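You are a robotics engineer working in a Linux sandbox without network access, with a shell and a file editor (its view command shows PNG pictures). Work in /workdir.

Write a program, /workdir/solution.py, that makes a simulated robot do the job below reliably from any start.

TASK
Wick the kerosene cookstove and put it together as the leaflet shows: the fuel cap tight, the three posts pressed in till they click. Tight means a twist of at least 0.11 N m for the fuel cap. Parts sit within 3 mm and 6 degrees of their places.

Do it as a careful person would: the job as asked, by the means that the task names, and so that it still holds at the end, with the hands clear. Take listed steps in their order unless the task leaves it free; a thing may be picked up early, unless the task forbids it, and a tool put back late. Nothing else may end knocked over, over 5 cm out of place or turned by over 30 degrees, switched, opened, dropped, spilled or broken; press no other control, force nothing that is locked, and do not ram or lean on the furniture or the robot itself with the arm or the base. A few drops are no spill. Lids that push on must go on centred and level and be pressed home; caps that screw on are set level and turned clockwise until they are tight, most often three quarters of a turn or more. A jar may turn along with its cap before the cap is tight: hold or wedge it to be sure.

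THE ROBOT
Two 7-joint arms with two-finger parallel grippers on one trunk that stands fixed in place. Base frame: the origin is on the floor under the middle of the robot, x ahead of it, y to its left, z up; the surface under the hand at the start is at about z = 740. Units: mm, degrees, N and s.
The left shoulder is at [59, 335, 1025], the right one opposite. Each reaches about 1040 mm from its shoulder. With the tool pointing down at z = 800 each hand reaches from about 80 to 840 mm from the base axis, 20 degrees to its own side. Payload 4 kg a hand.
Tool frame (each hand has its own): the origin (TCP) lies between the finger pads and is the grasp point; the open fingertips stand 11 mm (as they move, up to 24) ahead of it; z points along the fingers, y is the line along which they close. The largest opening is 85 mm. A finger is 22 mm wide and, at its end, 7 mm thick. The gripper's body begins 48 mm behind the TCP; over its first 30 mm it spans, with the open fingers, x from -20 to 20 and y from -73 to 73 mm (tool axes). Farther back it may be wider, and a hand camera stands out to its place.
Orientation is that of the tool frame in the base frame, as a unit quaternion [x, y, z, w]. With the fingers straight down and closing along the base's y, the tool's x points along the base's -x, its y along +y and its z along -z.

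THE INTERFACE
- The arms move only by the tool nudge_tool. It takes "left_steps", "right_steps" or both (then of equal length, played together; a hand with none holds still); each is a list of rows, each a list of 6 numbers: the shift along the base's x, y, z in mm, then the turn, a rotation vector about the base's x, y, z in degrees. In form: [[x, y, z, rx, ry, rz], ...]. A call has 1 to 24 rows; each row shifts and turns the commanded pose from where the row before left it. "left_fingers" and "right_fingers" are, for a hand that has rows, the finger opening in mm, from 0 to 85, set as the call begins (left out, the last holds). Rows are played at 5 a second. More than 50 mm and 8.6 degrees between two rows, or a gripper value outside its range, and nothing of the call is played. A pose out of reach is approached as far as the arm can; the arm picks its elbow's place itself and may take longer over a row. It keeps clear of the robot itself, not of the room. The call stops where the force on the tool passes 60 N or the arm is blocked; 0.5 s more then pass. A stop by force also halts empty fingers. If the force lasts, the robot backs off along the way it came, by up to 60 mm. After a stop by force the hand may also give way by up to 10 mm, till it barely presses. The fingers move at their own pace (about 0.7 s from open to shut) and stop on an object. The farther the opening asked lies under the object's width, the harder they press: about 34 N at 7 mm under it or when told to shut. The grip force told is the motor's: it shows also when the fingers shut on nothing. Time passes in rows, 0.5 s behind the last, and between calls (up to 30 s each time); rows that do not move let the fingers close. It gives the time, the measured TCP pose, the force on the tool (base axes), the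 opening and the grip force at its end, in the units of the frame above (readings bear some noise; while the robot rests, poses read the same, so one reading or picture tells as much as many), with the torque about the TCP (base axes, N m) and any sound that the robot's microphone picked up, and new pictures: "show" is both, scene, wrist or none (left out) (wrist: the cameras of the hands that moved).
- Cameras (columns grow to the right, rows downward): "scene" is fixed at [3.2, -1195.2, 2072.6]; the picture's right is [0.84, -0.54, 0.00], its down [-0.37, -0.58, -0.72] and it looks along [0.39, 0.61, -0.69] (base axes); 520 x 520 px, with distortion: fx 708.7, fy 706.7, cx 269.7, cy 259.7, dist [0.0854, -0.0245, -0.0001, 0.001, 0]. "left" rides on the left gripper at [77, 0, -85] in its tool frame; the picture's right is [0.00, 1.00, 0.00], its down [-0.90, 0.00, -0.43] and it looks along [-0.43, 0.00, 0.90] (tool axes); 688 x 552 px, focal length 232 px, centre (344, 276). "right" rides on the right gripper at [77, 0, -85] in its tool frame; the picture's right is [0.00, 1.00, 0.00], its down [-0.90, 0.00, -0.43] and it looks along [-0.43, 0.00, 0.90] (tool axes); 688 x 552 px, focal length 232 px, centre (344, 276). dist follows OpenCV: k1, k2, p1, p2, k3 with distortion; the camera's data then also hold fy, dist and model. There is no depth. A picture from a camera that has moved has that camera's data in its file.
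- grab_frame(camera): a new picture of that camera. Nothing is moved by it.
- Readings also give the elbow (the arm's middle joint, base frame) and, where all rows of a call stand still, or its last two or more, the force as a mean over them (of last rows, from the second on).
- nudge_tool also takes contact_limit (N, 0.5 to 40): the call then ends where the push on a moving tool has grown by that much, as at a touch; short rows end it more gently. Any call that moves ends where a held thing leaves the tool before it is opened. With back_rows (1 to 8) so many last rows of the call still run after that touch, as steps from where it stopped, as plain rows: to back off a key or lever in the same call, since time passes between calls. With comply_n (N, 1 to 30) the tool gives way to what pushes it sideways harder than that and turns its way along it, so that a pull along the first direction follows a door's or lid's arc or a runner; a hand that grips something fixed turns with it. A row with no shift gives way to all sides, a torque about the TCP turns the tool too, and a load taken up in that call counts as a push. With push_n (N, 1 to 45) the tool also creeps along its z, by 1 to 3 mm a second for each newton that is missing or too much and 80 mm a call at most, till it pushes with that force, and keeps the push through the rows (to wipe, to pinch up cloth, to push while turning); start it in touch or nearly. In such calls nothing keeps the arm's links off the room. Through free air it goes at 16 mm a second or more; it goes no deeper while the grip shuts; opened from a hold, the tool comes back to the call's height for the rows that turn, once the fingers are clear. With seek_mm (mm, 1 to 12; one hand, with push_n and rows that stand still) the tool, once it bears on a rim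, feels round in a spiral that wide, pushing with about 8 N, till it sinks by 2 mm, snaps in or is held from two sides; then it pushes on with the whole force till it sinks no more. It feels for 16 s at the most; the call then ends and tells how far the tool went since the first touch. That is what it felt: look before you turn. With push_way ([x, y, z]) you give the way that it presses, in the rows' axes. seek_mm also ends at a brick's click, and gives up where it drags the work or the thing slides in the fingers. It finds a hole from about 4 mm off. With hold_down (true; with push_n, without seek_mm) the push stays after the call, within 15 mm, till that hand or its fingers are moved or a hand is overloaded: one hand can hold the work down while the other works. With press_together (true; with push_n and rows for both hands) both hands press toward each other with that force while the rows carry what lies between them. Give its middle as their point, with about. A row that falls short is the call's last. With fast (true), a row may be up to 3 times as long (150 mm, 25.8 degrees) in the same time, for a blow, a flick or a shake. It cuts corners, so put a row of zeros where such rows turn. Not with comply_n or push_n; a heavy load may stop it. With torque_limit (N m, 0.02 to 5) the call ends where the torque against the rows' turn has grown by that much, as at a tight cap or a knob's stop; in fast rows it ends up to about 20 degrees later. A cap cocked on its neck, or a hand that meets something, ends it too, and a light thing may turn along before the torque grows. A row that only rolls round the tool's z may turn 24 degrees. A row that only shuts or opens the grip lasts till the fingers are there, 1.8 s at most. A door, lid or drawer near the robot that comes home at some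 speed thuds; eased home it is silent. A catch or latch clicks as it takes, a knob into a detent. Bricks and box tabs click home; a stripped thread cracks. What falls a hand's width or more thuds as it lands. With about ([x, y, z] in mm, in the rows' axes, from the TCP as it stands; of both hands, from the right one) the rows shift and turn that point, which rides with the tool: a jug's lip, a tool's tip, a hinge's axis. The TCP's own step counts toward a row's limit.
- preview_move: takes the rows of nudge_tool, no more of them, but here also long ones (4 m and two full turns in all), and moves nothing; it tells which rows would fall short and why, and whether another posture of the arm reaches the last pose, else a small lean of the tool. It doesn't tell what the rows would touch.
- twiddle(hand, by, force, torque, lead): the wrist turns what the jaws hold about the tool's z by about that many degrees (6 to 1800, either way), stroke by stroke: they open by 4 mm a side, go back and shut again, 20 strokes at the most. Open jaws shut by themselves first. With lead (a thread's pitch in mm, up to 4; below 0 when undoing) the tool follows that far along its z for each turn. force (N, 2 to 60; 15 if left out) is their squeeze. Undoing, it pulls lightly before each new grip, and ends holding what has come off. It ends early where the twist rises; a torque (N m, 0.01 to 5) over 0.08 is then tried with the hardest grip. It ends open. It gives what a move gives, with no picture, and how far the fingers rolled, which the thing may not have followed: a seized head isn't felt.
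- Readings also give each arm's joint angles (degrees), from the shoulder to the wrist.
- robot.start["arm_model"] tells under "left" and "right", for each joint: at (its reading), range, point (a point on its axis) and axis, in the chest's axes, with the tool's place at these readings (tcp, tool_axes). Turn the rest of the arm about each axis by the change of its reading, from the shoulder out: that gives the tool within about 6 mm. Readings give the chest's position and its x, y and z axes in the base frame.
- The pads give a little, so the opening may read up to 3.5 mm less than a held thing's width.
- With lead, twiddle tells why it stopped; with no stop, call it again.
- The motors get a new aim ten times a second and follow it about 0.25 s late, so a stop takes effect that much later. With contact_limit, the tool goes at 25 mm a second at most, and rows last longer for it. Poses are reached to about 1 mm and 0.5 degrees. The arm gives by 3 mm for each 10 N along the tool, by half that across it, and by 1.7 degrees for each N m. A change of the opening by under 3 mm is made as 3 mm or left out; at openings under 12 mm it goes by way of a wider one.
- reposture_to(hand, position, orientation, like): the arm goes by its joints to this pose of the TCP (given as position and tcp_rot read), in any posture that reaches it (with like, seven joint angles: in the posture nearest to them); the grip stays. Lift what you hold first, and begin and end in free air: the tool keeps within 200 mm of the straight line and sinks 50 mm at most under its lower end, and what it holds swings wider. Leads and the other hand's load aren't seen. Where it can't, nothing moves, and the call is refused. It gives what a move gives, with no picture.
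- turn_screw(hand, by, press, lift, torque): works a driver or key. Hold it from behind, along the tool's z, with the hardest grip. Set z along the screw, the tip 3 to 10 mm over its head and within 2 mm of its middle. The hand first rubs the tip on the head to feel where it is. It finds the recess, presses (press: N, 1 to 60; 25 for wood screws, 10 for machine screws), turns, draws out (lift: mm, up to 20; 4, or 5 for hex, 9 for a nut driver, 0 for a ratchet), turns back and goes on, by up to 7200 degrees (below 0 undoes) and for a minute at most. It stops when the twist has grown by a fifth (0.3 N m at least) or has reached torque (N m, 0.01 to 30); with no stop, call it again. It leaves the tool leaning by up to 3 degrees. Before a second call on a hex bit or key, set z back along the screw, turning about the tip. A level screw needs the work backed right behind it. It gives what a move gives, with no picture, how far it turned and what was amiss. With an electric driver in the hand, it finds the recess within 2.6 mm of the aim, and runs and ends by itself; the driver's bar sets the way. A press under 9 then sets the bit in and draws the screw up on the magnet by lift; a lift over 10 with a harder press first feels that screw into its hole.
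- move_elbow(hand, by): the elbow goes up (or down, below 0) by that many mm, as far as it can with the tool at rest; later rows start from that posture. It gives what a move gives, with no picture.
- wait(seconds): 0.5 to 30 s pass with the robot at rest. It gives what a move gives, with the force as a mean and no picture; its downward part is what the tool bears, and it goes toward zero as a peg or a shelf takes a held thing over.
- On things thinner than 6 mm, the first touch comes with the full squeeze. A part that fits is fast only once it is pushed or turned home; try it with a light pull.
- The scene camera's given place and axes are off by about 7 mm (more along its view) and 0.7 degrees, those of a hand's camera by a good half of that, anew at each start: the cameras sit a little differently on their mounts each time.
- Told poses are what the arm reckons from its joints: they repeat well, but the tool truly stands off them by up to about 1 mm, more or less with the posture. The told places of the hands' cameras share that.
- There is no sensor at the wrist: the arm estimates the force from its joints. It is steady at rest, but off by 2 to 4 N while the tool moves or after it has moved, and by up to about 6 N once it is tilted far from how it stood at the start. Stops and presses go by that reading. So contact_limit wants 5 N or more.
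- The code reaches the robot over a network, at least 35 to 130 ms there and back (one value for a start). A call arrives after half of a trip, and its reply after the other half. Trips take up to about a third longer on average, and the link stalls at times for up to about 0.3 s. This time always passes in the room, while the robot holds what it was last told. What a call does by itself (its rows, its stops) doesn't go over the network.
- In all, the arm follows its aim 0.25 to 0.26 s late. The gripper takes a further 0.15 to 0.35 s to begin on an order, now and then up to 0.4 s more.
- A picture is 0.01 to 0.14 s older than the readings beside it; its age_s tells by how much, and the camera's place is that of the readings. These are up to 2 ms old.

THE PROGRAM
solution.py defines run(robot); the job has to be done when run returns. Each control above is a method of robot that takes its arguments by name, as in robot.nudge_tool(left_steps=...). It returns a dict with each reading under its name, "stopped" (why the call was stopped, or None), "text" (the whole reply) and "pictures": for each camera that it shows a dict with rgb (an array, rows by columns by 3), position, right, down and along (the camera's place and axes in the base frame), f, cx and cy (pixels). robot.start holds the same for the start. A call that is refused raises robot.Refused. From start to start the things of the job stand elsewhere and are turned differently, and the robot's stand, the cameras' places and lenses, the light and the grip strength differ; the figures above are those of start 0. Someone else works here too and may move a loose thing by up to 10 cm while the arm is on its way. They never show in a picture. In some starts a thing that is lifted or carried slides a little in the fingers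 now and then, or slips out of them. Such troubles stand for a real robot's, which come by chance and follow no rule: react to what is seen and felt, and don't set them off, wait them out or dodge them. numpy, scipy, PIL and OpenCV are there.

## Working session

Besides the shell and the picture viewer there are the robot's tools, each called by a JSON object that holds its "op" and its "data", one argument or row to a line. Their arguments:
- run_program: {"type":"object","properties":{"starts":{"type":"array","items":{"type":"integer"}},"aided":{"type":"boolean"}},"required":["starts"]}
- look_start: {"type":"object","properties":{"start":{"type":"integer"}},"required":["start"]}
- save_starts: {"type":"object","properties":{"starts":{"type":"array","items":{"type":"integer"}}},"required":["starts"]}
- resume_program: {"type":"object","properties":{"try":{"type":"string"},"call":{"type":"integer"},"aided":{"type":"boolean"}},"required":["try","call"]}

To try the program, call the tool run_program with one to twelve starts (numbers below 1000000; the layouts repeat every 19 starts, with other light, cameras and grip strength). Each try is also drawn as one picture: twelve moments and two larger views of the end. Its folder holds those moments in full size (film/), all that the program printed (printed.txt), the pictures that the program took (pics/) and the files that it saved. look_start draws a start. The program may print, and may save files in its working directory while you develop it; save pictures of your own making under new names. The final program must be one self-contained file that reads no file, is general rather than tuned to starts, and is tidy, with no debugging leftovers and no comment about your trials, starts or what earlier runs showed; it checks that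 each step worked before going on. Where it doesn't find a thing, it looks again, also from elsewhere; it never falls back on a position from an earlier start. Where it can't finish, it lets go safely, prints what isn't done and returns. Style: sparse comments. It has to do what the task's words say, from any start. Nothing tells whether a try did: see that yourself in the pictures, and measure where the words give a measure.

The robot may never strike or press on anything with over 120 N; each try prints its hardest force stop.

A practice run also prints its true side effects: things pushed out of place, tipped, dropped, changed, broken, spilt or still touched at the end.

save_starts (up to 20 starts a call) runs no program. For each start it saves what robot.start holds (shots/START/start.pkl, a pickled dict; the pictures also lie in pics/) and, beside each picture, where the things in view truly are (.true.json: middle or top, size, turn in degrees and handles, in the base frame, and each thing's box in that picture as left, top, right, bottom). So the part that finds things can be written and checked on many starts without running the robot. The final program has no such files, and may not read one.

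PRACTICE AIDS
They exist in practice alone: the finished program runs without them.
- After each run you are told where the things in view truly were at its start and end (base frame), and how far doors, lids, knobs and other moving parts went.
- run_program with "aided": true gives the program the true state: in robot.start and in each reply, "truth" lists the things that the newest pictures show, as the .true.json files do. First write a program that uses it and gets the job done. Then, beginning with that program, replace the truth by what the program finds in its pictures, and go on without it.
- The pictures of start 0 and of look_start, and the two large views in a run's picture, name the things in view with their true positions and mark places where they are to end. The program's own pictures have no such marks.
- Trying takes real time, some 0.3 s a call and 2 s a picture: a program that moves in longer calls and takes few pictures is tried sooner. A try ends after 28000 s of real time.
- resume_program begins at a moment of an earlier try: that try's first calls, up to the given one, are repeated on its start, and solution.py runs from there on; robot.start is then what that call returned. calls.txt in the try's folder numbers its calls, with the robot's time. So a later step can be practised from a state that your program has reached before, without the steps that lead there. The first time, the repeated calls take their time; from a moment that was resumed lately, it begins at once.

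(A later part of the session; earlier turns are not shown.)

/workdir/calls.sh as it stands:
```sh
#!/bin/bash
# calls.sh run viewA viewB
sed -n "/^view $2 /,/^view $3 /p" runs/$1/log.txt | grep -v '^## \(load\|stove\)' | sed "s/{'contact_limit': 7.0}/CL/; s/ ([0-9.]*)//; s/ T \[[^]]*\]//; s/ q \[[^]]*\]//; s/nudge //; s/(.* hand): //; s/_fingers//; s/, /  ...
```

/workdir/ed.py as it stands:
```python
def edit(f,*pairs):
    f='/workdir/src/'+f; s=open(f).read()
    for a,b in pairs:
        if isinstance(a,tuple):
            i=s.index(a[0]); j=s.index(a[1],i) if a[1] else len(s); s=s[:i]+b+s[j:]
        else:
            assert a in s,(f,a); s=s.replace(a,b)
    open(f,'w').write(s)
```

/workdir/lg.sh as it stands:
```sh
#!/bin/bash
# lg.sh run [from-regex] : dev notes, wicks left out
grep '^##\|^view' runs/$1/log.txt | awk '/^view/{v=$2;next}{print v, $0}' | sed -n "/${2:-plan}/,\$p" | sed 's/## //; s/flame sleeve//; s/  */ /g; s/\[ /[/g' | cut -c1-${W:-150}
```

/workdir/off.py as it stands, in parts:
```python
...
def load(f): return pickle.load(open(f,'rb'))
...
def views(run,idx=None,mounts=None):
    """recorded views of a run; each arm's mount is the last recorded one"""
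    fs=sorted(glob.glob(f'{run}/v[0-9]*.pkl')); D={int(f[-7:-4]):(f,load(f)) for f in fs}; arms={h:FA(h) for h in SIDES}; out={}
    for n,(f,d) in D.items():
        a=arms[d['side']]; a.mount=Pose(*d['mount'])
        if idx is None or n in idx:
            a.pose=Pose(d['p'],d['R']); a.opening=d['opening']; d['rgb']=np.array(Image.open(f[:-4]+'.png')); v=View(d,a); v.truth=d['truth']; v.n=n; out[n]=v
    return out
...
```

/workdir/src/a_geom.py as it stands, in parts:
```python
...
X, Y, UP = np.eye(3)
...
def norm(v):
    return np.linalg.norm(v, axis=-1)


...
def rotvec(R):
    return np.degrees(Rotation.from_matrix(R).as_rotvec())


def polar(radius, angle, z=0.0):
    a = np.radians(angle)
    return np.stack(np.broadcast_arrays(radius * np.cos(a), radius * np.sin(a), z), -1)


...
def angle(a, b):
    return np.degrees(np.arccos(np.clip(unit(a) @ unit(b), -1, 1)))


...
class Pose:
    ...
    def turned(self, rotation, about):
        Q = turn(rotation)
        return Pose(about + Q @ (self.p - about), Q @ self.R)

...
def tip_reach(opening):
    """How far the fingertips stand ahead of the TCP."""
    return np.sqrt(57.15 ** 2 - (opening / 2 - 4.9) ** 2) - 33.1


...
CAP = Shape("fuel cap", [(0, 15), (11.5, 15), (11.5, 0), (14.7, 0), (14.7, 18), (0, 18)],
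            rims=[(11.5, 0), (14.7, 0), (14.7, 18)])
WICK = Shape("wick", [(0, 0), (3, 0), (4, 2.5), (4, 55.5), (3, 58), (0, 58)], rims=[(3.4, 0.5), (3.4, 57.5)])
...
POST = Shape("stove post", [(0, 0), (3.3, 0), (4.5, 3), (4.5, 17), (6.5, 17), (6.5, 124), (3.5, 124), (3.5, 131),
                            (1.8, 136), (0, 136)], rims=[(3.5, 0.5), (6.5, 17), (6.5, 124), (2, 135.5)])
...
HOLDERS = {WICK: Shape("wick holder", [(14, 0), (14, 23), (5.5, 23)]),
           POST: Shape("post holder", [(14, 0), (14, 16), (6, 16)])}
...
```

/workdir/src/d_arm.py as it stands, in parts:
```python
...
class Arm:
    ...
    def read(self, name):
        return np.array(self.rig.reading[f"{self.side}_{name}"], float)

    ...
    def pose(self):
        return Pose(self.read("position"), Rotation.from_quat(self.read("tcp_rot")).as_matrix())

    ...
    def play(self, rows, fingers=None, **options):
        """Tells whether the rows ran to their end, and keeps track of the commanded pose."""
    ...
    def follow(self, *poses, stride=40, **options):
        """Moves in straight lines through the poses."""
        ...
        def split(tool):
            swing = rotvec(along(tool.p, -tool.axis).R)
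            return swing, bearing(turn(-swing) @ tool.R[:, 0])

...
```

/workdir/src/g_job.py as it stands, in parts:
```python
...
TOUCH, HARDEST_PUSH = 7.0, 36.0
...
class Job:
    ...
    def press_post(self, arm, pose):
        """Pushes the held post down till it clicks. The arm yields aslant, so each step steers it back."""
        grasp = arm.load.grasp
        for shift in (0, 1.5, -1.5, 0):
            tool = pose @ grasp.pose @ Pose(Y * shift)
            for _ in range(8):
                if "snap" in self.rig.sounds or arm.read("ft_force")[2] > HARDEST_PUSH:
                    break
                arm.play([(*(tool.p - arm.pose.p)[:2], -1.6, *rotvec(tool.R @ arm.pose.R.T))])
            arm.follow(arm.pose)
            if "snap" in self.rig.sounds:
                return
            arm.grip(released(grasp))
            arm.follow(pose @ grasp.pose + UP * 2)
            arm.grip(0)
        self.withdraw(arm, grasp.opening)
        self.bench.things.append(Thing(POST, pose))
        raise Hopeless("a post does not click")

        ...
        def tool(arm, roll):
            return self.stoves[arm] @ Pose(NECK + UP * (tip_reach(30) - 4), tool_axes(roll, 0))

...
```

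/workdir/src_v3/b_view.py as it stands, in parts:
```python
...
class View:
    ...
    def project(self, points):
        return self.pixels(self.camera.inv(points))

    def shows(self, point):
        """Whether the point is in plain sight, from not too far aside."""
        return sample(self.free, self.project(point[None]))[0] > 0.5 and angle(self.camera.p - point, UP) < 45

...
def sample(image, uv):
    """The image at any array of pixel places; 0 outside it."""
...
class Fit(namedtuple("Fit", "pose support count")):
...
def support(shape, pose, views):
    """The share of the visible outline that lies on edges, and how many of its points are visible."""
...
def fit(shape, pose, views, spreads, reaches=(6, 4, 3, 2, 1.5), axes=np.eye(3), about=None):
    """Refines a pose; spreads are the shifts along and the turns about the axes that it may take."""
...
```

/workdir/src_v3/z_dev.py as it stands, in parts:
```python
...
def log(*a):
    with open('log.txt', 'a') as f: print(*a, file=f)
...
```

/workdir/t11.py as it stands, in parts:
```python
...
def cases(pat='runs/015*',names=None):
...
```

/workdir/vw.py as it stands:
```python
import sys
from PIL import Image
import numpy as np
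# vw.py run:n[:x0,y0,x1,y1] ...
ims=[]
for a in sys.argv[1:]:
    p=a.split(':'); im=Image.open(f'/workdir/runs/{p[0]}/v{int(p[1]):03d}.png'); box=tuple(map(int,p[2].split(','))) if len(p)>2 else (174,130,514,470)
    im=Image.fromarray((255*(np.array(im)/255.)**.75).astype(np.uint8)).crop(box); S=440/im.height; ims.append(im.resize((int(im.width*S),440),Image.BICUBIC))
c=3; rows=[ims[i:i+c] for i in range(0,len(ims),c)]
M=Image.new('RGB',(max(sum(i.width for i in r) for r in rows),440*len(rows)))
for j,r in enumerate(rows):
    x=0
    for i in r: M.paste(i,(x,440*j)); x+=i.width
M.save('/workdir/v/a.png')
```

{"op": "run_program", "data": {
  "starts": [22,21,25,31,42,45],
  "aided": true
}}

```text
start 22: the program ran to its end; ended at 750 s after 488 calls; force stops 0; side effects: none; picture: runs/016_start22/film.png
truly, at the start (base frame, mm): cotton wick middle [545.0, 55.0, 781.0], turned -90.0 degrees; cotton wick middle [545.0, 103.0, 781.0], turned -90.0 degrees; cotton wick middle [545.0, 151.0, 781.0], turned -90.0 degrees; cotton wick middle [545.0, 199.0, 781.0], turned -90.0 degrees; cotton wick middle [497.0, 55.0, 781.0], turned -90.0 degrees; cotton wick middle [497.0, 103.0, 781.0], turned -90.0 degrees; cotton wick middle [497.0, 151.0, 781.0], turned -90.0 degrees; cotton wick middle [497.0, 199.0, 781.0], turned -90.0 degrees; narrow flame sleeve middle [482.0, -464.0, 787.0], turned 114.0 degrees; flame spreader middle [571.0, -401.0, 764.0], turned -180.0 degrees; wide flame sleeve middle [774.0, -443.0, 793.0], turned -101.0 degrees; burner casing middle [728.0, -305.0, 799.0], turned -90.0 degrees; pot ring middle [685.0, 150.0, 764.0], turned -90.0 degrees; fuel cap middle [545.0, -556.0, 749.0], turned 100.0 degrees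; stove post middle [515.0, -270.0, 820.0], turned -90.0 degrees; stove post middle [515.0, -330.0, 820.0], turned -90.0 degrees
truly, at the end (base frame, mm): cotton wick middle [651.0, -135.0, 841.0], turned -105.0 degrees; cotton wick middle [626.0, -145.0, 841.0], turned -149.0 degrees; cotton wick middle [600.0, -135.0, 841.0], turned -44.0 degrees; cotton wick middle [589.0, -110.0, 841.0], turned 164.0 degrees; cotton wick middle [661.0, -110.0, 841.0], turned -180.0 degrees; cotton wick middle [651.0, -84.0, 841.0], turned -60.0 degrees; cotton wick middle [625.0, -73.0, 841.0], turned -166.0 degrees; cotton wick middle [600.0, -84.0, 841.0], turned -151.0 degrees; narrow flame sleeve middle [625.0, -109.0, 877.0], turned 99.0 degrees; flame spreader middle [624.0, -110.0, 917.0], turned -28.0 degrees; wide flame sleeve middle [625.0, -110.0, 883.0], turned -72.0 degrees; burner casing middle [625.0, -109.0, 889.0], turned -79.0 degrees; pot ring middle [685.0, 150.0, 764.0], turned -90.0 degrees; fuel cap middle [535.0, -110.0, 834.0], turned 78.0 degrees; stove post middle [708.0, -110.0, 882.0], turned -36.0 degrees; stove post middle [515.0, -330.0, 820.0], turned -89.0 degrees
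the stove did not show at its place; trying again
Stopped: a post does not click. Not done: stove post, stove post, stove post, pot ring.

start 21: the program ran to its end; ended at 740 s after 465 calls; force stops 0; side effects: none; picture: runs/016_start21/film.png
truly, at the start (base frame, mm): cotton wick middle [645.0, 155.0, 781.0], turned -90.0 degrees; cotton wick middle [645.0, 203.0, 781.0], turned -90.0 degrees; cotton wick middle [645.0, 251.0, 781.0], turned -90.0 degrees; cotton wick middle [645.0, 299.0, 781.0], turned -90.0 degrees; cotton wick middle [597.0, 155.0, 781.0], turned -90.0 degrees; cotton wick middle [597.0, 203.0, 781.0], turned -90.0 degrees; cotton wick middle [597.0, 251.0, 781.0], turned -90.0 degrees; cotton wick middle [597.0, 299.0, 781.0], turned -90.0 degrees; narrow flame sleeve middle [650.0, -405.0, 787.0], turned -9.0 degrees; flame spreader middle [710.0, -280.0, 764.0], turned -90.0 degrees; wide flame sleeve middle [869.0, -345.0, 793.0], turned -70.0 degrees; burner casing middle [828.0, -205.0, 799.0], turned -90.0 degrees; pot ring middle [785.0, 250.0, 764.0], turned -90.0 degrees; fuel cap middle [515.0, -315.0, 749.0], turned -11.0 degrees; stove post middle [615.0, -170.0, 820.0], turned -90.0 degrees; stove post middle [615.0, -230.0, 820.0], turned -90.0 degrees
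truly, at the end (base frame, mm): cotton wick middle [751.0, -35.0, 841.0], turned -105.0 degrees; cotton wick middle [725.0, -46.0, 841.0], turned -136.0 degrees; cotton wick middle [700.0, -35.0, 841.0], turned -166.0 degrees; cotton wick middle [689.0, -10.0, 841.0], turned -92.0 degrees; cotton wick middle [761.0, -10.0, 841.0], turned -165.0 degrees; cotton wick middle [750.0, 15.0, 841.0], turned 164.0 degrees; cotton wick middle [725.0, 26.0, 841.0], turned -166.0 degrees; flame spreader middle [725.0, -9.0, 917.0], turned -120.0 degrees; burner casing middle [725.0, -11.0, 889.0], turned -26.0 degrees; pot ring middle [785.0, 250.0, 764.0], turned -90.0 degrees; fuel cap middle [635.0, -10.0, 834.0], turned 60.0 degrees; stove post middle [808.0, -10.0, 881.0], turned -60.0 degrees; stove post middle [684.0, 62.0, 882.0], turned -146.0 degrees; stove post middle [615.0, -290.0, 820.0], turned -90.0 degrees
Stopped: a post does not click. Not done: stove post, stove post, pot ring.

start 25: the program ran to its end; ended at 709 s after 458 calls; force stops 0; side effects: none; picture: runs/016_start25/film.png
truly, at the start (base frame, mm): cotton wick middle [545.0, 155.0, 781.0], turned -90.0 degrees; cotton wick middle [545.0, 203.0, 781.0], turned -90.0 degrees; cotton wick middle [545.0, 251.0, 781.0], turned -90.0 degrees; cotton wick middle [545.0, 299.0, 781.0], turned -90.0 degrees; cotton wick middle [497.0, 155.0, 781.0], turned -90.0 degrees; cotton wick middle [497.0, 203.0, 781.0], turned -90.0 degrees; cotton wick middle [497.0, 251.0, 781.0], turned -90.0 degrees; cotton wick middle [497.0, 299.0, 781.0], turned -90.0 degrees; narrow flame sleeve middle [625.0, -258.0, 787.0], turned 0.0 degrees; flame spreader middle [557.0, -346.0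, 764.0], turned 2.0 degrees; wide flame sleeve middle [766.0, -411.0, 789.0], turned 79.0 degrees; burner casing middle [728.0, -205.0, 799.0], turned -90.0 degrees; pot ring middle [685.0, 250.0, 764.0], turned -90.0 degrees; fuel cap middle [514.0, -457.0, 749.0], turned -7.0 degrees; stove post middle [515.0, -170.0, 820.0], turned -90.0 degrees; stove post middle [515.0, -230.0, 820.0], turned -90.0 degrees
truly, at the end (base frame, mm): cotton wick middle [650.0, -35.0, 841.0], turned -75.0 degrees; cotton wick middle [625.0, -46.0, 841.0], turned 1.0 degrees; cotton wick middle [600.0, -35.0, 841.0], turned -29.0 degrees; cotton wick middle [589.0, -9.0, 841.0], turned 137.0 degrees; cotton wick middle [662.0, -10.0, 841.0], turned -151.0 degrees; cotton wick middle [650.0, 16.0, 841.0], turned 164.0 degrees; cotton wick middle [625.0, 26.0, 841.0], turned -60.0 degrees; narrow flame sleeve middle [625.0, -10.0, 877.0], turned -45.0 degrees; flame spreader middle [625.0, -9.0, 917.0], turned -43.0 degrees; wide flame sleeve middle [625.0, -9.0, 883.0], turned 170.0 degrees; burner casing middle [625.0, -10.0, 889.0], turned -16.0 degrees; pot ring middle [685.0, 250.0, 764.0], turned -90.0 degrees; fuel cap middle [535.0, -9.0, 834.0], turned -120.0 degrees; stove post middle [708.0, -9.0, 882.0], turned -151.0 degrees; stove post middle [515.0, -230.0, 820.0], turned -90.0 degrees; stove post middle [515.0, -290.0, 820.0], turned -90.0 degrees
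the fingers missed the flame spreader; trying again
Stopped: a post does not click. Not done: stove post, stove post, stove post, pot ring.

start 31: the program ran to its end; ended at 700 s after 446 calls; force stops 0; side effects: none; picture: runs/016_start31/film.png
truly, at the start (base frame, mm): cotton wick middle [645.0, 205.0, 781.0], turned -90.0 degrees; cotton wick middle [645.0, 253.0, 781.0], turned -90.0 degrees; cotton wick middle [645.0, 301.0, 781.0], turned -90.0 degrees; cotton wick middle [645.0, 349.0, 781.0], turned -90.0 degrees; cotton wick middle [597.0, 205.0, 781.0], turned -90.0 degrees; cotton wick middle [597.0, 253.0, 781.0], turned -90.0 degrees; cotton wick middle [597.0, 301.0, 781.0], turned -90.0 degrees; cotton wick middle [597.0, 349.0, 781.0], turned -90.0 degrees; narrow flame sleeve middle [673.0, -136.0, 787.0], turned 28.0 degrees; flame spreader middle [585.0, -309.0, 764.0], turned 95.0 degrees; wide flame sleeve middle [806.0, -352.0, 793.0], turned 25.0 degrees; burner casing middle [828.0, -155.0, 799.0], turned -90.0 degrees; pot ring middle [785.0, 300.0, 764.0], turned -90.0 degrees; fuel cap middle [699.0, -372.0, 755.0], turned 149.0 degrees; stove post middle [615.0, -120.0, 820.0], turned -90.0 degrees; stove post middle [615.0, -180.0, 820.0], turned -90.0 degrees
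truly, at the end (base frame, mm): cotton wick middle [751.0, 14.0, 841.0], turned -120.0 degrees; cotton wick middle [725.0, 4.0, 841.0], turned -121.0 degrees; cotton wick middle [699.0, 14.0, 841.0], turned -46.0 degrees; cotton wick middle [689.0, 40.0, 841.0], turned 137.0 degrees; cotton wick middle [761.0, 40.0, 841.0], turned -137.0 degrees; cotton wick middle [750.0, 65.0, 841.0], turned 165.0 degrees; cotton wick middle [725.0, 75.0, 841.0], turned -61.0 degrees; narrow flame sleeve middle [725.0, 40.0, 877.0], turned 73.0 degrees; flame spreader middle [725.0, 41.0, 917.0], turned 63.0 degrees; wide flame sleeve middle [726.0, 40.0, 883.0], turned 85.0 degrees; burner casing middle [724.0, 40.0, 889.0], turned -75.0 degrees; pot ring middle [785.0, 300.0, 764.0], turned -90.0 degrees; fuel cap middle [635.0, 40.0, 834.0], turned 54.0 degrees; stove post middle [808.0, 40.0, 882.0], turned -48.0 degrees; stove post middle [615.0, -180.0, 820.0], turned -90.0 degrees; stove post middle [615.0, -240.0, 820.0], turned -90.0 degrees
Stopped: a post does not click. Not done: stove post, stove post, stove post, pot ring.

start 42: the program ran to its end; ended at 703 s after 462 calls; force stops 0; side effects: none; picture: runs/016_start42/film.png
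truly, at the start (base frame, mm): cotton wick middle [545.0, 155.0, 781.0], turned -90.0 degrees; cotton wick middle [545.0, 203.0, 781.0], turned -90.0 degrees; cotton wick middle [545.0, 251.0, 781.0], turned -90.0 degrees; cotton wick middle [545.0, 299.0, 781.0], turned -90.0 degrees; cotton wick middle [497.0, 155.0, 781.0], turned -90.0 degrees; cotton wick middle [497.0, 203.0, 781.0], turned -90.0 degrees; cotton wick middle [497.0, 251.0, 781.0], turned -90.0 degrees; cotton wick middle [497.0, 299.0, 781.0], turned -90.0 degrees; narrow flame sleeve middle [615.0, -190.0, 787.0], turned -90.0 degrees; flame spreader middle [458.0, -111.0, 760.0], turned 85.0 degrees; wide flame sleeve middle [801.0, -404.0, 788.0], turned 55.0 degrees; burner casing middle [728.0, -205.0, 799.0], turned -90.0 degrees; pot ring middle [670.0, 310.0, 764.0], turned -176.0 degrees; fuel cap middle [641.0, -354.0, 761.0], turned -26.0 degrees; stove post middle [515.0, -170.0, 820.0], turned -90.0 degrees; stove post middle [515.0, -230.0, 820.0], turned -90.0 degrees
truly, at the end (base frame, mm): cotton wick middle [650.0, -36.0, 841.0], turned -45.0 degrees; cotton wick middle [625.0, -46.0, 841.0], turned -90.0 degrees; cotton wick middle [600.0, -35.0, 841.0], turned -30.0 degrees; cotton wick middle [589.0, -9.0, 841.0], turned -178.0 degrees; cotton wick middle [661.0, -10.0, 841.0], turned -151.0 degrees; cotton wick middle [651.0, 16.0, 841.0], turned 150.0 degrees; cotton wick middle [625.0, 26.0, 841.0], turned -75.0 degrees; cotton wick middle [600.0, 16.0, 841.0], turned 17.0 degrees; narrow flame sleeve middle [624.0, -9.0, 877.0], turned -45.0 degrees; flame spreader middle [625.0, -9.0, 917.0], turned -18.0 degrees; wide flame sleeve middle [625.0, -10.0, 883.0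], turned 133.0 degrees; burner casing middle [626.0, -10.0, 889.0], turned -15.0 degrees; pot ring middle [670.0, 310.0, 764.0], turned -176.0 degrees; fuel cap middle [535.0, -10.0, 834.0], turned 153.0 degrees; stove post middle [708.0, -10.0, 881.0], turned -150.0 degrees; stove post middle [583.0, 62.0, 882.0], turned -55.0 degrees
the wick is not where it was; trying again
Stopped: a post does not click. Not done: stove post, stove post, pot ring.

start 45: the program ran to its end; ended at 632 s after 408 calls; force stops 0; side effects: none; picture: runs/016_start45/film.png
truly, at the start (base frame, mm): cotton wick middle [545.0, 155.0, 781.0], turned -90.0 degrees; cotton wick middle [545.0, 203.0, 781.0], turned -90.0 degrees; cotton wick middle [545.0, 251.0, 781.0], turned -90.0 degrees; cotton wick middle [545.0, 299.0, 781.0], turned -90.0 degrees; cotton wick middle [497.0, 155.0, 781.0], turned -90.0 degrees; cotton wick middle [497.0, 203.0, 781.0], turned -90.0 degrees; cotton wick middle [497.0, 251.0, 781.0], turned -90.0 degrees; cotton wick middle [497.0, 299.0, 781.0], turned -90.0 degrees; narrow flame sleeve middle [612.0, -374.0, 787.0], turned -3.0 degrees; flame spreader middle [488.0, -367.0, 764.0], turned -42.0 degrees; wide flame sleeve middle [772.0, -357.0, 793.0], turned -115.0 degrees; burner casing middle [728.0, -205.0, 799.0], turned -90.0 degrees; pot ring middle [730.0, 318.0, 764.0], turned 87.0 degrees; fuel cap middle [459.0, -193.0, 756.0], turned -178.0 degrees; stove post middle [515.0, -170.0, 820.0], turned -90.0 degrees; stove post middle [515.0, -230.0, 820.0], turned -90.0 degrees
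truly, at the end (base frame, mm): cotton wick middle [650.0, -35.0, 841.0], turned -75.0 degrees; cotton wick middle [625.0, -46.0, 841.0], turned 0.0 degrees; cotton wick middle [599.0, -35.0, 841.0], turned -30.0 degrees; cotton wick middle [589.0, -9.0, 841.0], turned 151.0 degrees; cotton wick middle [661.0, -10.0, 841.0], turned -153.0 degrees; cotton wick middle [651.0, 16.0, 841.0], turned 164.0 degrees; cotton wick middle [625.0, 26.0, 841.0], turned -75.0 degrees; flame spreader middle [625.0, -10.0, 917.0], turned -43.0 degrees; wide flame sleeve middle [625.0, -11.0, 883.0], turned -71.0 degrees; burner casing middle [625.0, -11.0, 889.0], turned -71.0 degrees; pot ring middle [730.0, 318.0, 764.0], turned 87.0 degrees; fuel cap middle [535.0, -10.0, 834.0], turned 179.0 degrees; stove post middle [708.0, -10.0, 882.0], turned -152.0 degrees; stove post middle [515.0, -230.0, 820.0], turned -90.0 degrees; stove post middle [515.0, -290.0, 820.0], turned -90.0 degrees
Stopped: a post does not click. Not done: stove post, stove post, stove post, pot ring.
```

```bash
cd /workdir && for r in 22 21; do echo $r; sed -n '/## lower stove post/,$p' runs/016_start$r/log.txt | grep -v '^## \(load\|stove\|again\|plan\)' | sed "s/ q \[[^]]*\]//; s/, / /g; s/{'contact_limit': 7.0}/CL/; s/ t [0-9.]* ([0-9.]*)//;s/nudge//" | awk '/^#- aim/{printf " %s\n",$0;next}{printf "%s",$0}' | sed 's/#- //; s/  */ /g; s/\[ /[/g' | cut -c1-170 | head -$((r==22?24:10)); done
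```

```text
22
## lower stove post [0. 0. 0.] [0.6 0.2 1.6]436 r 1 [703.6 -109.8 940.0] F [0.0 -0.7 6.0] T [0.03 0.07 0.12] o 13.5 aim [0.9 0.7 6.1] [0.1 -0.5 0.2]
437 r 1 [703.6 -110.0 940.0] F [0.0 -0.6 6.7] T [0.04 -0.15 0.13] o 13.5 aim [1.1 1.1 7.7] [0.1 -0.9 0.1]
438 r 1 [704.0 -110.6 940.0] F [-0.1 -1.1 9.2] T [-0.01 -0.01 0.01] o 13.5 aim [1.8 0.8 9.3] [0.4 -0.9 0. ]
439 r 1 [703.6 -110.2 940.0] F [0.0 -0.8 9.7] T [0.03 -0.09 0.0] o 13.5 aim [2. 0.9 10.9] [0.2 -1. 0. ]
440 r 1 [703.5 -110.0 939.9] F [-0.3 -1.3 12.1] T [0.0 -0.06 -0.01] o 13.5 aim [2.2 1.2 12.4] [0. -1. 0.]
441 r 1 [704.2 -110.2 939.8] F [-0.5 -1.7 14.1] T [-0.03 -0.17 0.01] o 13.5 aim [3. 1.3 13.9] [0.1 -1.1 -0.1]
442 r 1 [703.7 -110.4 939.7] F [0.1 -1.2 15.2] T [0.02 -0.18 -0.01] o 13.5 aim [3.4 1.3 15.4] [0.4 -1.4 -0.1]
443 r 1 [703.7 -109.8 939.7] F [-0.2 -1.3 17.5] T [0.17 -0.38 0.09] o 13.5 aim [3.7 1.8 17. ] [0.2 -1.6 0.3]
444 r 1 [703.7 -109.9 940.0] F [0.2 -1.3 -0.4] T [0.14 -0.07 0.09] o 13.5 aim [0. -0.1 0.3] [0.1 0. 0. ]
445 r 1 {'right_fingers': 21.6} [703.7 -110.0 939.9] F [0.2 -1.3 -0.2] T [0.14 -0.08 0.09] o 22.5 aim [0. -0.2 0.1] [0.1 0. 0. ]
446 r 1 [703.7 -110.0 940.2] F [-0.2 -1.2 0.0] T [0.13 -0.04 0.13] o 22.5 aim [0.3 0.3 -0.3] [-0.1 -0.2 0. ]
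447 r 1 {'right_fingers': 0.0} [703.7 -110.1 940.2] F [-0.1 -1.1 -0.1] T [0.12 -0.03 0.12] o 13.2 aim [0.2 0.1 -0.2] [-0.1 -0.1 0. ]
448 r 1 [704.0 -111.1 940.4] F [0.5 -0.2 1.6] T [0.02 -0.15 0.15] o 13.2 aim [0.9 0.8 1.6] [0.3 -0. 0.2]
449 r 1 [703.5 -111.3 940.3] F [1.0 1.0 3.9] T [0.12 -0.08 0.13] o 13.2 aim [0.7 1.1 2.5] [0.5 -0.1 0.3]
450 r 1 [703.5 -111.0 940.3] F [0.7 1.3 4.4] T [0.16 -0.16 0.23] o 13.2 aim [0.9 1.9 4.1] [0.6 -0.3 -0. ]
451 r 1 [703.5 -111.2 940.3] F [-0.1 2.0 6.9] T [0.21 -0.07 0.23] o 13.2 aim [1. 2.5 5.7] [0.8 -0.4 -0.3]
452 r 1 [703.6 -111.2 940.2] F [-0.3 1.4 8.0] T [0.34 -0.1 0.24] o 13.2 aim [1.2 3.1 7.2] [0.9 -0.5 0.1]
453 r 1 [703.5 -111.5 940.1] F [-0.4 2.0 10.2] T [0.41 -0.12 0.14] o 13.2 aim [1.4 3.4 8.7] [1. -0.7 0.1]
454 r 1 [704.0 -111.6 940.1] F [0.3 2.5 10.5] T [0.27 -0.13 0.05] o 13.2 aim [2. 3.7 10.3] [1.1 -0.7 0.4]
455 r 1 [703.5 -111.4 940.0] F [0.2 2.7 12.2] T [0.32 -0.1 0.11] o 13.2 aim [2.2 4.1 11.8] [1. -0.9 0.3]
456 r 1 [703.5 -111.4 940.2] F [-0.2 -0.5 1.3] T [0.03 -0.02 0.04] o 13.2 aim [0. 0. 0.2] [0. -0. -0.1]
457 r 1 {'right_fingers': 21.6} [703.4 -111.4 939.9] F [-1.2 -0.7 -0.5] T [0.03 -0.18 -0.02] o 22.0 aim [-0.1 0. -0.2] [0. -0. -0.1]
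458 r 1 [703.9 -110.5 940.1] F [-1.2 -1.1 -0.6] T [0.1 -0.19 0.07] o 22.0 aim [0.5 -0.2 -0.4] [-0.1 -0.2 -0.1]
459 r 1 {'right_fingers': 0.0} [703.9 -110.7 939.9] F [-1.4 -1.7 -0.3] T [0.25 -0.24 0.13] o 13.2 aim [0.4 -0.3 -0.5] [0.2 0.2 -0.2]
21
## lower stove post [0. 0. 0.] [0.2 -0. 1.3]387 r 1 [797.0 -9.9 943.4] F [-1.5 -2.2 7.9] T [0.12 0.07 0.35] o 14.1 aim [0.2 0. 5.9] [-0. -0.4 0. ]
388 r 1 [797.2 -10.3 943.2] F [-1.8 -2.2 9.2] T [0.08 0.1 0.26] o 14.1 aim [0.4 -0.3 7.3] [0.2 -0.6 0.1]
389 r 1 [797.4 -9.7 943.4] F [-2.2 -2.1 11.4] T [0.15 0.0 0.27] o 14.1 aim [0.9 -0. 9.1] [0.1 -0.7 0.1]
390 r 1 [797.3 -9.8 943.4] F [-2.1 -2.0 12.0] T [0.14 0.03 0.27] o 14.1 aim [1.2 0.2 10.7] [0.2 -1. 0.1]
391 r 1 [797.9 -10.1 943.4] F [-1.8 -1.9 13.7] T [-0.09 -0.09 0.23] o 14.1 aim [2.1 0. 12.3] [0.5 -0.9 0.2]
392 r 1 [796.9 -9.4 943.3] F [-0.4 -2.0 13.3] T [0.26 -0.27 0.29] o 14.1 aim [2. 0.6 13.8] [0.4 -1.1 0.2]
393 r 1 [797.8 -10.1 942.5] F [-0.8 -1.6 14.4] T [0.12 -0.28 0.22] o 14.1 ['heard: snap'] aim [2.8 0.5 14.6] [0.4 -1.2 0.3]
394 r 1 [797.7 -10.1 942.5] F [0.7 -1.6 1.4] T [0.23 -0.03 0.33] o 14.1 aim [-0.1 0. 0. ] [0. -0.1 -0. ]
395 r 1 {'right_fingers': 21.6} [797.6 -10.0 943.6] F [-0.3 -2.5 2.6] T [0.24 0.04 0.39] o 21.6 aim [-0.2 0.1 1.1] [0. -0.1 -0. ]
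396 r 3 [797.9 -10.7 968.0] F [0.0 -1.2 2.0] T [0.26 -0.08 0.3] o 21.6 aim [0.1 -0.6 0.5] [0.1 -0.1 0.1]
```

```bash
cd /workdir && python - <<'E'
from ed import edit
edit('g_job.py',(('            for _ in range(8):\n                if "snap"','            arm.follow(arm.pose)\n'),'''            for _ in range(12):
                if "snap" in self.rig.sounds or arm.read("ft_force")[2] > HARDEST_PUSH:
                    break
                if not arm.play([(*(tool.p - arm.pose.p)[:2], -3.5, *rotvec(tool.R @ arm.pose.R.T))]):
                    break
'''))
E
./lg.sh 016_start22 'plan' | grep -v 'wick' | grep -v 'stove 0.[5-9]' | head -24; echo; ./lg.sh 016_start25 'plan flame' | head -8; echo;  ./lg.sh 016_start42 'plan' | grep -B3 -A9 'search' | head -30
```

```text
19 plan fuel cap None
19 detour fuel cap right 3.5 [606.6 -577.2 754.7] ax[0.5 0.866 0. ] yaw-16.0
20 again fuel cap 0.45 [-0.2 -0.1 0. ] err[-0.6 -0.4 0. ] tilt 180.0/180
21 load fuel cap nominal err[0.9 1. 0.3] tilt 89.9/90
21 fit 0.52/37 err[-0.5 -1.1 1. ] tilt 89.1/90
21 lower fuel cap [0. 0. 0.] [-0.1 0.1 2.5]
21 plan fuel cap ('right', 2.9, 58)
22 again fuel cap 0.44 [1.1 0.6 0.7] err[4.3 -2.8 -0.1] tilt 93.5/90
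23 load fuel cap nominal err[1. -0.7 -0.2] tilt 0.1/4
23 fit 0.81/48 err[1.9 -1.7 0. ] tilt 0.3/4
23 stove 0.46/174 [3.2 -0.6 0. ]
28 search fuel cap [0.77 0.77 0.77 0.77]
28 plan fuel cap ('right', 0.7, 0)
29 again fuel cap 0.59 [-0.6 -0.6 0. ] err[-0.8 -0.7 0. ] tilt 0.0/0
30 load fuel cap nominal err[-0.2 0.1 0.4] tilt 0.2/0
30 fit 0.50/24 err[1.2 -0. 0.5] tilt 1.1/0
30 lower fuel cap [0. 0. 0.] [0.2 0.1 -0.3]
31 seated 0.62/42 [0.6 0.2 -0.3] 0.9 err[0.2 -0.3 1. ] tilt 0.0/0
31 twists 9 [0. 0.05 0.15 0.15 -0.03 0.19 0.13 0. 0.2 ] [0. -0.01 -0.11 -0.13 0.04 0.05 -0.06 0.09 0. 0.06 -0.04 -0.09
31 twists 10 [0. 0.05 0.15 0.15 -0.03 0.19 0.13 0. 0.2 0.11] [0.62 0.57 0.48]
32 cap 0.61 [0. 0.2 -1.4] err[0.2 -0.1 -1.4] tilt 0.0/0
56 plan narrow ('right', 2.2, 0)
57 again narrow 0.56 [0.2 -1.1 0. ] err[1.1 -0.3 0. ] tilt 0.0/0
58 load narrow nominal err[1. -0.3 0.6] tilt 0.3/0

52 plan flame spreader ('right', 0.4, 15)
53 again flame spreader 0.63 [-0.3 0.2 0. ] err[0.9 -0.5 0.5] tilt 0.0/0
57 search flame spreader [0.69 0.69 0.69 0.12]
57 plan flame spreader ('right', 0.9, 28)
58 again flame spreader 0.56 [-0.8 1.1 0. ] err[-0.8 -0. 0.5] tilt 0.0/0
59 load flame spreader nominal err[-0.2 -0.6 1.4] tilt 0.1/0
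59 fit 0.58/39 err[-0.5 0.7 0.2] tilt 5.1/0
59 stove 0.69/119 [-0.9 0.6 0. ]
```

```bash
cd /workdir && ./lg.sh 016_start42 'plan' | grep -A4 'again wick' | grep -B1 -A3 'again wick in its holder 0.[0-3]' | head; grep -n 'again wick' runs/016_start42/log.txt | cut -c1-120;  W=150 ./calls.sh 016_start25 53 54 | head -12; python vw.py 016_start22:22 016_start22:23:100,60,600,500 016_start25:53 016_start25:54 016_start25:59; grep -h '## stove' runs/016*/log.txt | awk '{split($3,a,"/"); if (a[1]<0.6) print}' | tr '\n' ';' | sed 's/## stove//g; s/  */ /g'
```

```text
295:## again wick in its holder 0.58 [-0.2  0.3  0. ] err[-0.2  0.7  0. ] tilt 0.0/0
331:## again wick in its holder 0.65 [0.2 1.  0. ] err[0.1 1.1 0. ] tilt 0.0/0
366:## again wick in its holder 0.53 [-0.1  0.4  0. ] err[-0.2  0.5  0. ] tilt 0.0/0
405:## again wick in its holder 0.60 [1.2 1.  0. ] err[-0.1  1.4  0. ] tilt 0.0/0
446:## again wick in its holder 0.57 [0.3 0.9 0. ] err[-0.2  0.9  0. ] tilt 0.0/0
485:## again wick in its holder 0.67 [0.3 0.8 0. ] err[-0.2  1.   0. ] tilt 0.0/0
524:## again wick in its holder 0.48 [-0.1  0.8  0. ] err[-0.5  0.9  0. ] tilt 0.0/0
549:## again wick in its holder 0.61 [0.1 1.  0. ] err[-0.3  1.1  0. ] tilt 0.0/0
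584:## again wick in its holder 0.57 [-0.6  0.3  0. ] err[-0.8  0.3  0. ] tilt 0.0/0
view 53 right
## again flame spreader 0.63 [-0.3  0.2  0. ] err[ 0.9 -0.5  0.5] tilt 0.0/0
322 r 1  t 531.5 [549.2 -361.4 834.5] F [-2.0 -1.7 0.7] o 32.3 
#- aim [-0.2 -0.2  0.1] [ 0.1  0.1 -0.2]
323 r 12 CL t 534.5 [555.2 -350.3 788.7] F [0.3 -1.4 1.1] o 32.3 
#- aim [-0.3  0.4 -0.3] [0.  0.1 0.2]
324 r 1 {'right': 0.0} t 535.9 [555.3 -350.3 788.6] F [0.3 -1.5 1.1] o 0.0 
#- aim [-0.1  0.3 -0.3] [0.  0.1 0.1]
325 r 1 {'right': 32.0} t 537.3 [555.3 -350.3 788.6] F [0.6 -1.6 1.1] o 32.1 
#- aim [-0.1  0.3 -0.3] [0.  0.1 0.1]
326 r 3  t 538.5 [555.2 -350.6 814.2] F [0.2 -1.9 0.6] o 32.1 
#- aim [-0.2 -0.   0.3] [0.  0.1 0.1]
 0.30/8 [-0.2 0. 0. ]; 0.46/174 [ 3.2 -0.6 0. ]; 0.43/14 [-0. -0.5 0. ]; 0.53/71 [ 0.3 -0.3 0. ]; 0.45/8 [ 0.2 -0.5 0. ]; 0.48/10 [-0.8 0.2 0. ]; 0.51/46 [-0.1 0.3 0. ]; 0.48/19 [0.4 0.3 0. ];
```

View /workdir/v/a.png

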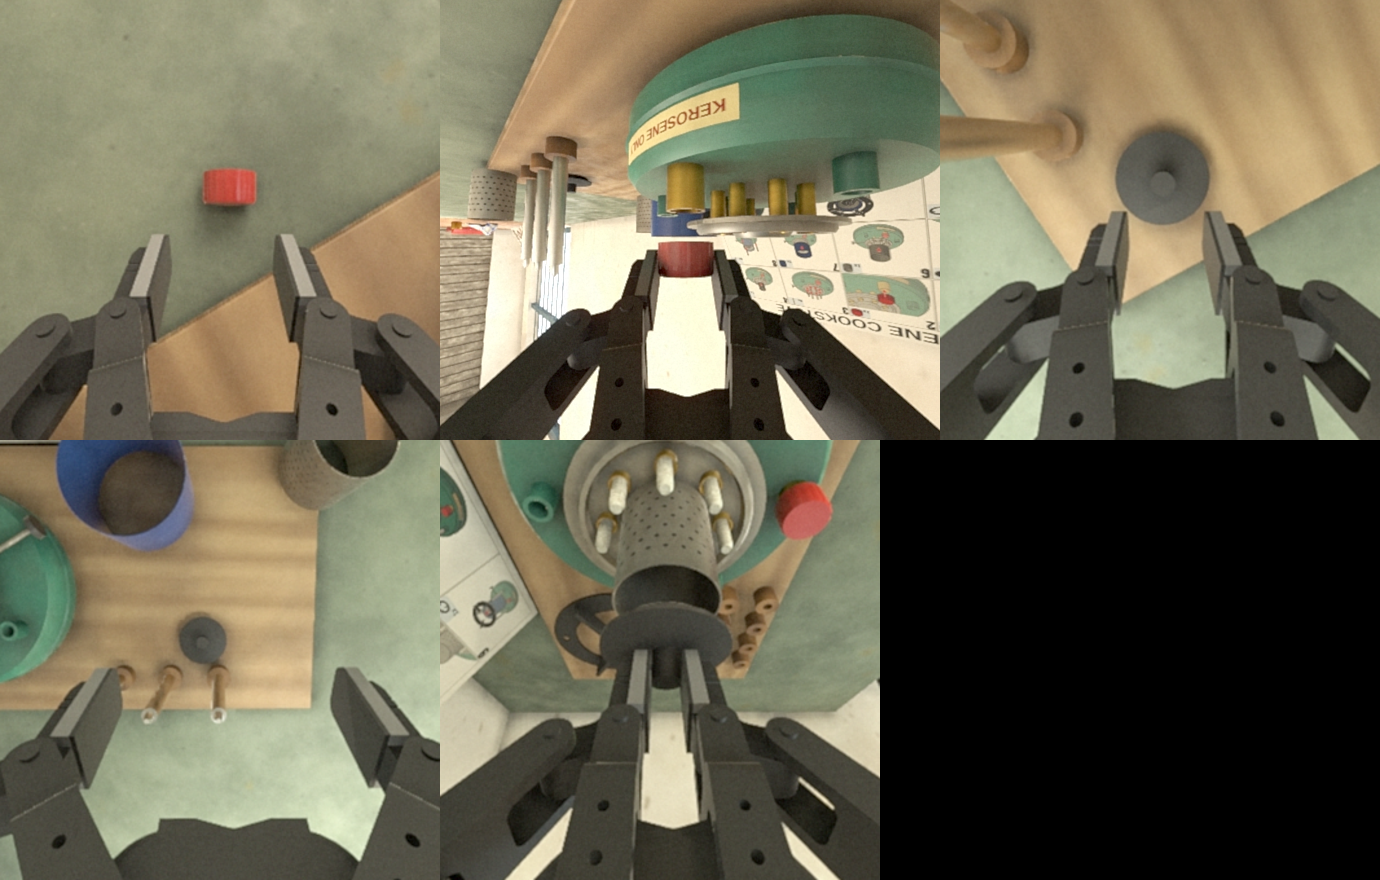

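```bash
cd /workdir && cat > t15.py <<'E'
from t11 import *
import collections
R=collections.defaultdict(lambda: collections.defaultdict(list))
for run,n,v,sh,pose,t in cases('runs/01[56]*',['narrow flame sleeve','flame spreader','fuel cap','wide flame sleeve','burner casing','pot ring']):
    if not t or pose.tilt>45: continue
    tool=v.tool; pads=tool(UP*(tip_reach(v.opening)-6)); spreads=(3,0.7,3,3 if v.opening<10 else 0,1 if sh is CAP else 3,0)
    tilts={(a*spreads[3],b*spreads[4],0) for a in (-1,0,1) for b in (-1,0,1)}
    starts=[pose.turned(tool.R@k,pads)-UP*s for k in tilts for s in (0,4)]
    F=[fit(sh,p,[v],spreads,r,tool.R,pads) for p in starts for r in ((3,2.5,2,1.5),(12,9,6,4,3,2,1.5))]+[Fit(pose,*support(sh,pose,[v]))]
    dv=lambda f:norm(f.pose(sh.middle)-pose(sh.middle))+angle(f.pose.axis,pose.axis)
    for name,key in (('nominal',lambda f:-dv(f)),('evid',lambda f:f.evidence),('p.01',lambda f:f.support-.01*dv(f)),('p.02',lambda f:f.support-.02*dv(f)),('p.035',lambda f:f.support-.035*dv(f))):
        b=max(F,key=key); e=b.pose(sh.middle)-t['centre']; R[sh.name][name].append((norm(e[:2]),abs(e[2]),abs(b.pose.tilt-t['tilt'])))
for k,d in R.items():
    print(k,len(d['evid']))
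    for name,a in d.items(): print('  ',name,np.mean(a,0).round(1),np.max(a,0).round(1))
E
python t15.py; cat > t16.py <<'E'
from t11 import *
import re
out={WICK:([],[]),POST:([],[])}
for run in sorted(glob.glob('runs/01[56]*')):
    idx=[]
    for l in open(run+'/log.txt'):
        if l.startswith('view'): n=int(l.split()[1])
        elif 'again' in l and 'holder' in l: idx.append(n)
    V=views(run,idx)
    for n in idx:
        d=load(f'{run}/v{n:03d}.pkl'); v=V[n]
        for a,p,R,f in d['things']:
            if 'holder' in a:
                rod=WICK if 'wick' in a else POST; m=p+UP*HOLDERS[rod].height
                if not v.shows(m) or norm((m-v.tool.p)[:2])>110: continue
                full=any(t['name'] in('cotton wick','stove post') and norm(np.array(t['centre'][:2])-p[:2])<6 for t in d['truth']) or any(b==rod.name and norm(q-p)<5 for b,q,_,_ in d['things'])
                li=sample(v.tones,v.project(np.vstack([m,m+polar(10,np.arange(0,360,45))])))[:,2]
                out[rod][int(full)].append(np.median(li[1:])-li[0])
for k,(e,f) in out.items(): print(k.name,'empty',len(e),np.percentile(e,[0,5,20,50]).round(2),'full',len(f),np.percentile(f,[50,90,100]).round(2))
E
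python t16.py
```

```text
fuel cap 12
   nominal [0.8 0.6 2.1] [1.5 3.1 4.7]
   evid [1.4 1.  1.9] [3.6 3.6 4.7]
   p.01 [1.2 0.8 1.9] [2.6 2.  4.7]
   p.02 [1.1 0.7 1.8] [2.6 2.  4.7]
   p.035 [1.1 0.7 1.9] [2.6 2.  4.7]
narrow flame sleeve 13
   nominal [0.9 0.7 0.5] [2.1 3.  2.7]
   evid [0.9 1.  0.5] [1.8 1.9 1.3]
   p.01 [0.9 0.9 0.5] [1.6 1.9 1.1]
   p.02 [0.9 0.9 0.4] [1.6 1.9 1.1]
   p.035 [0.9 0.9 0.6] [1.6 1.9 2.6]
flame spreader 11
   nominal [0.8 0.7 0.8] [1.6 1.6 3.7]
   evid [0.8 0.5 1.5] [2.4 1.5 5.1]
   p.01 [0.8 0.5 1.4] [2.4 1.5 5.1]
   p.02 [0.7 0.5 1.3] [2.4 1.5 4.8]
   p.035 [0.8 0.7 0.9] [3.2 2.1 3.5]
wide flame sleeve 12
   nominal [1.3 1.1 1.4] [4.  2.8 2.9]
   evid [0.6 0.7 0.4] [1.1 1.5 0.7]
   p.01 [0.6 0.6 0.4] [1.1 1.5 0.7]
   p.02 [0.7 0.6 0.4] [1.3 1.5 0.7]
   p.035 [0.7 0.6 0.4] [1.3 1.5 0.7]
burner casing 13
   nominal [2.1 1.8 1.1] [6.5 7.5 4. ]
   evid [0.8 0.9 0.3] [1.7 2.  0.6]
   p.01 [0.8 0.8 0.3] [1.6 1.8 0.6]
   p.02 [0.8 0.8 0.3] [1.6 1.8 0.6]
   p.035 [0.8 0.8 0.3] [1.6 1.8 0.6]
pot ring 4
   nominal [0.5 0.7 0.7] [0.8 2.2 1.9]
   evid [0.7 0.4 0.7] [0.9 0.6 1. ]
   p.01 [0.6 0.4 0.6] [0.9 0.6 0.9]
   p.02 [0.6 0.4 0.5] [0.9 0.6 0.9]
   p.035 [0.6 0.4 0.5] [0.9 0.6 0.9]
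wick empty 164 [1.01 1.23 1.48 1.7 ] full 255 [-0.51 -0.06  0.15]
stove post empty 17 [1.48 1.5  1.58 1.67] full 52 [0.01 0.11 0.27]
```

```bash
cd /workdir && sed -i "s/spreads=(3,0.7,3,3 if v.opening<10 else 0,1 if sh is CAP else 3,0)/spreads=(float(sys.argv[1]),0.3,float(sys.argv[1]),0,float(sys.argv[2]),0)/; s/\['narrow flame sleeve','flame spreader','fuel cap','wide flame sleeve','burner casing','pot ring'\]/['flame spreader','fuel cap']/" t15.py && for a in "1 0" "2 0" "1 1"; do echo $a; python t15.py $a | grep -v 'p.035\|p.01'; done
```

```text
1 0
fuel cap 12
   nominal [0.8 0.6 2.1] [1.5 3.1 4.7]
   evid [0.7 0.6 2.1] [1.5 3.2 4.7]
   p.02 [0.7 0.6 2.1] [1.5 3.2 4.7]
flame spreader 11
   nominal [0.8 0.7 0.8] [1.6 1.6 3.7]
   evid [0.7 0.4 0.8] [1.4 1.4 3.7]
   p.02 [0.7 0.4 0.8] [1.4 1.4 3.7]
2 0
fuel cap 12
   nominal [0.8 0.6 2.1] [1.5 3.1 4.7]
   evid [0.9 0.5 2.1] [2.  1.8 4.7]
   p.02 [0.9 0.5 2.1] [2.  1.8 4.7]
flame spreader 11
   nominal [0.8 0.7 0.8] [1.6 1.6 3.7]
   evid [0.8 0.7 0.8] [1.9 1.9 3.7]
   p.02 [0.8 0.7 0.8] [1.9 1.9 3.7]
1 1
fuel cap 12
   nominal [0.8 0.6 2.1] [1.5 3.1 4.7]
   evid [1.  0.7 2. ] [2.7 3.  4.8]
   p.02 [0.9 0.6 2. ] [2.  3.  4.8]
flame spreader 11
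   nominal [0.8 0.7 0.8] [1.6 1.6 3.7]
   evid [0.7 0.7 0.9] [1.7 2.7 2.6]
   p.02 [0.6 0.4 0.9] [1.4 1.3 3.6]
```

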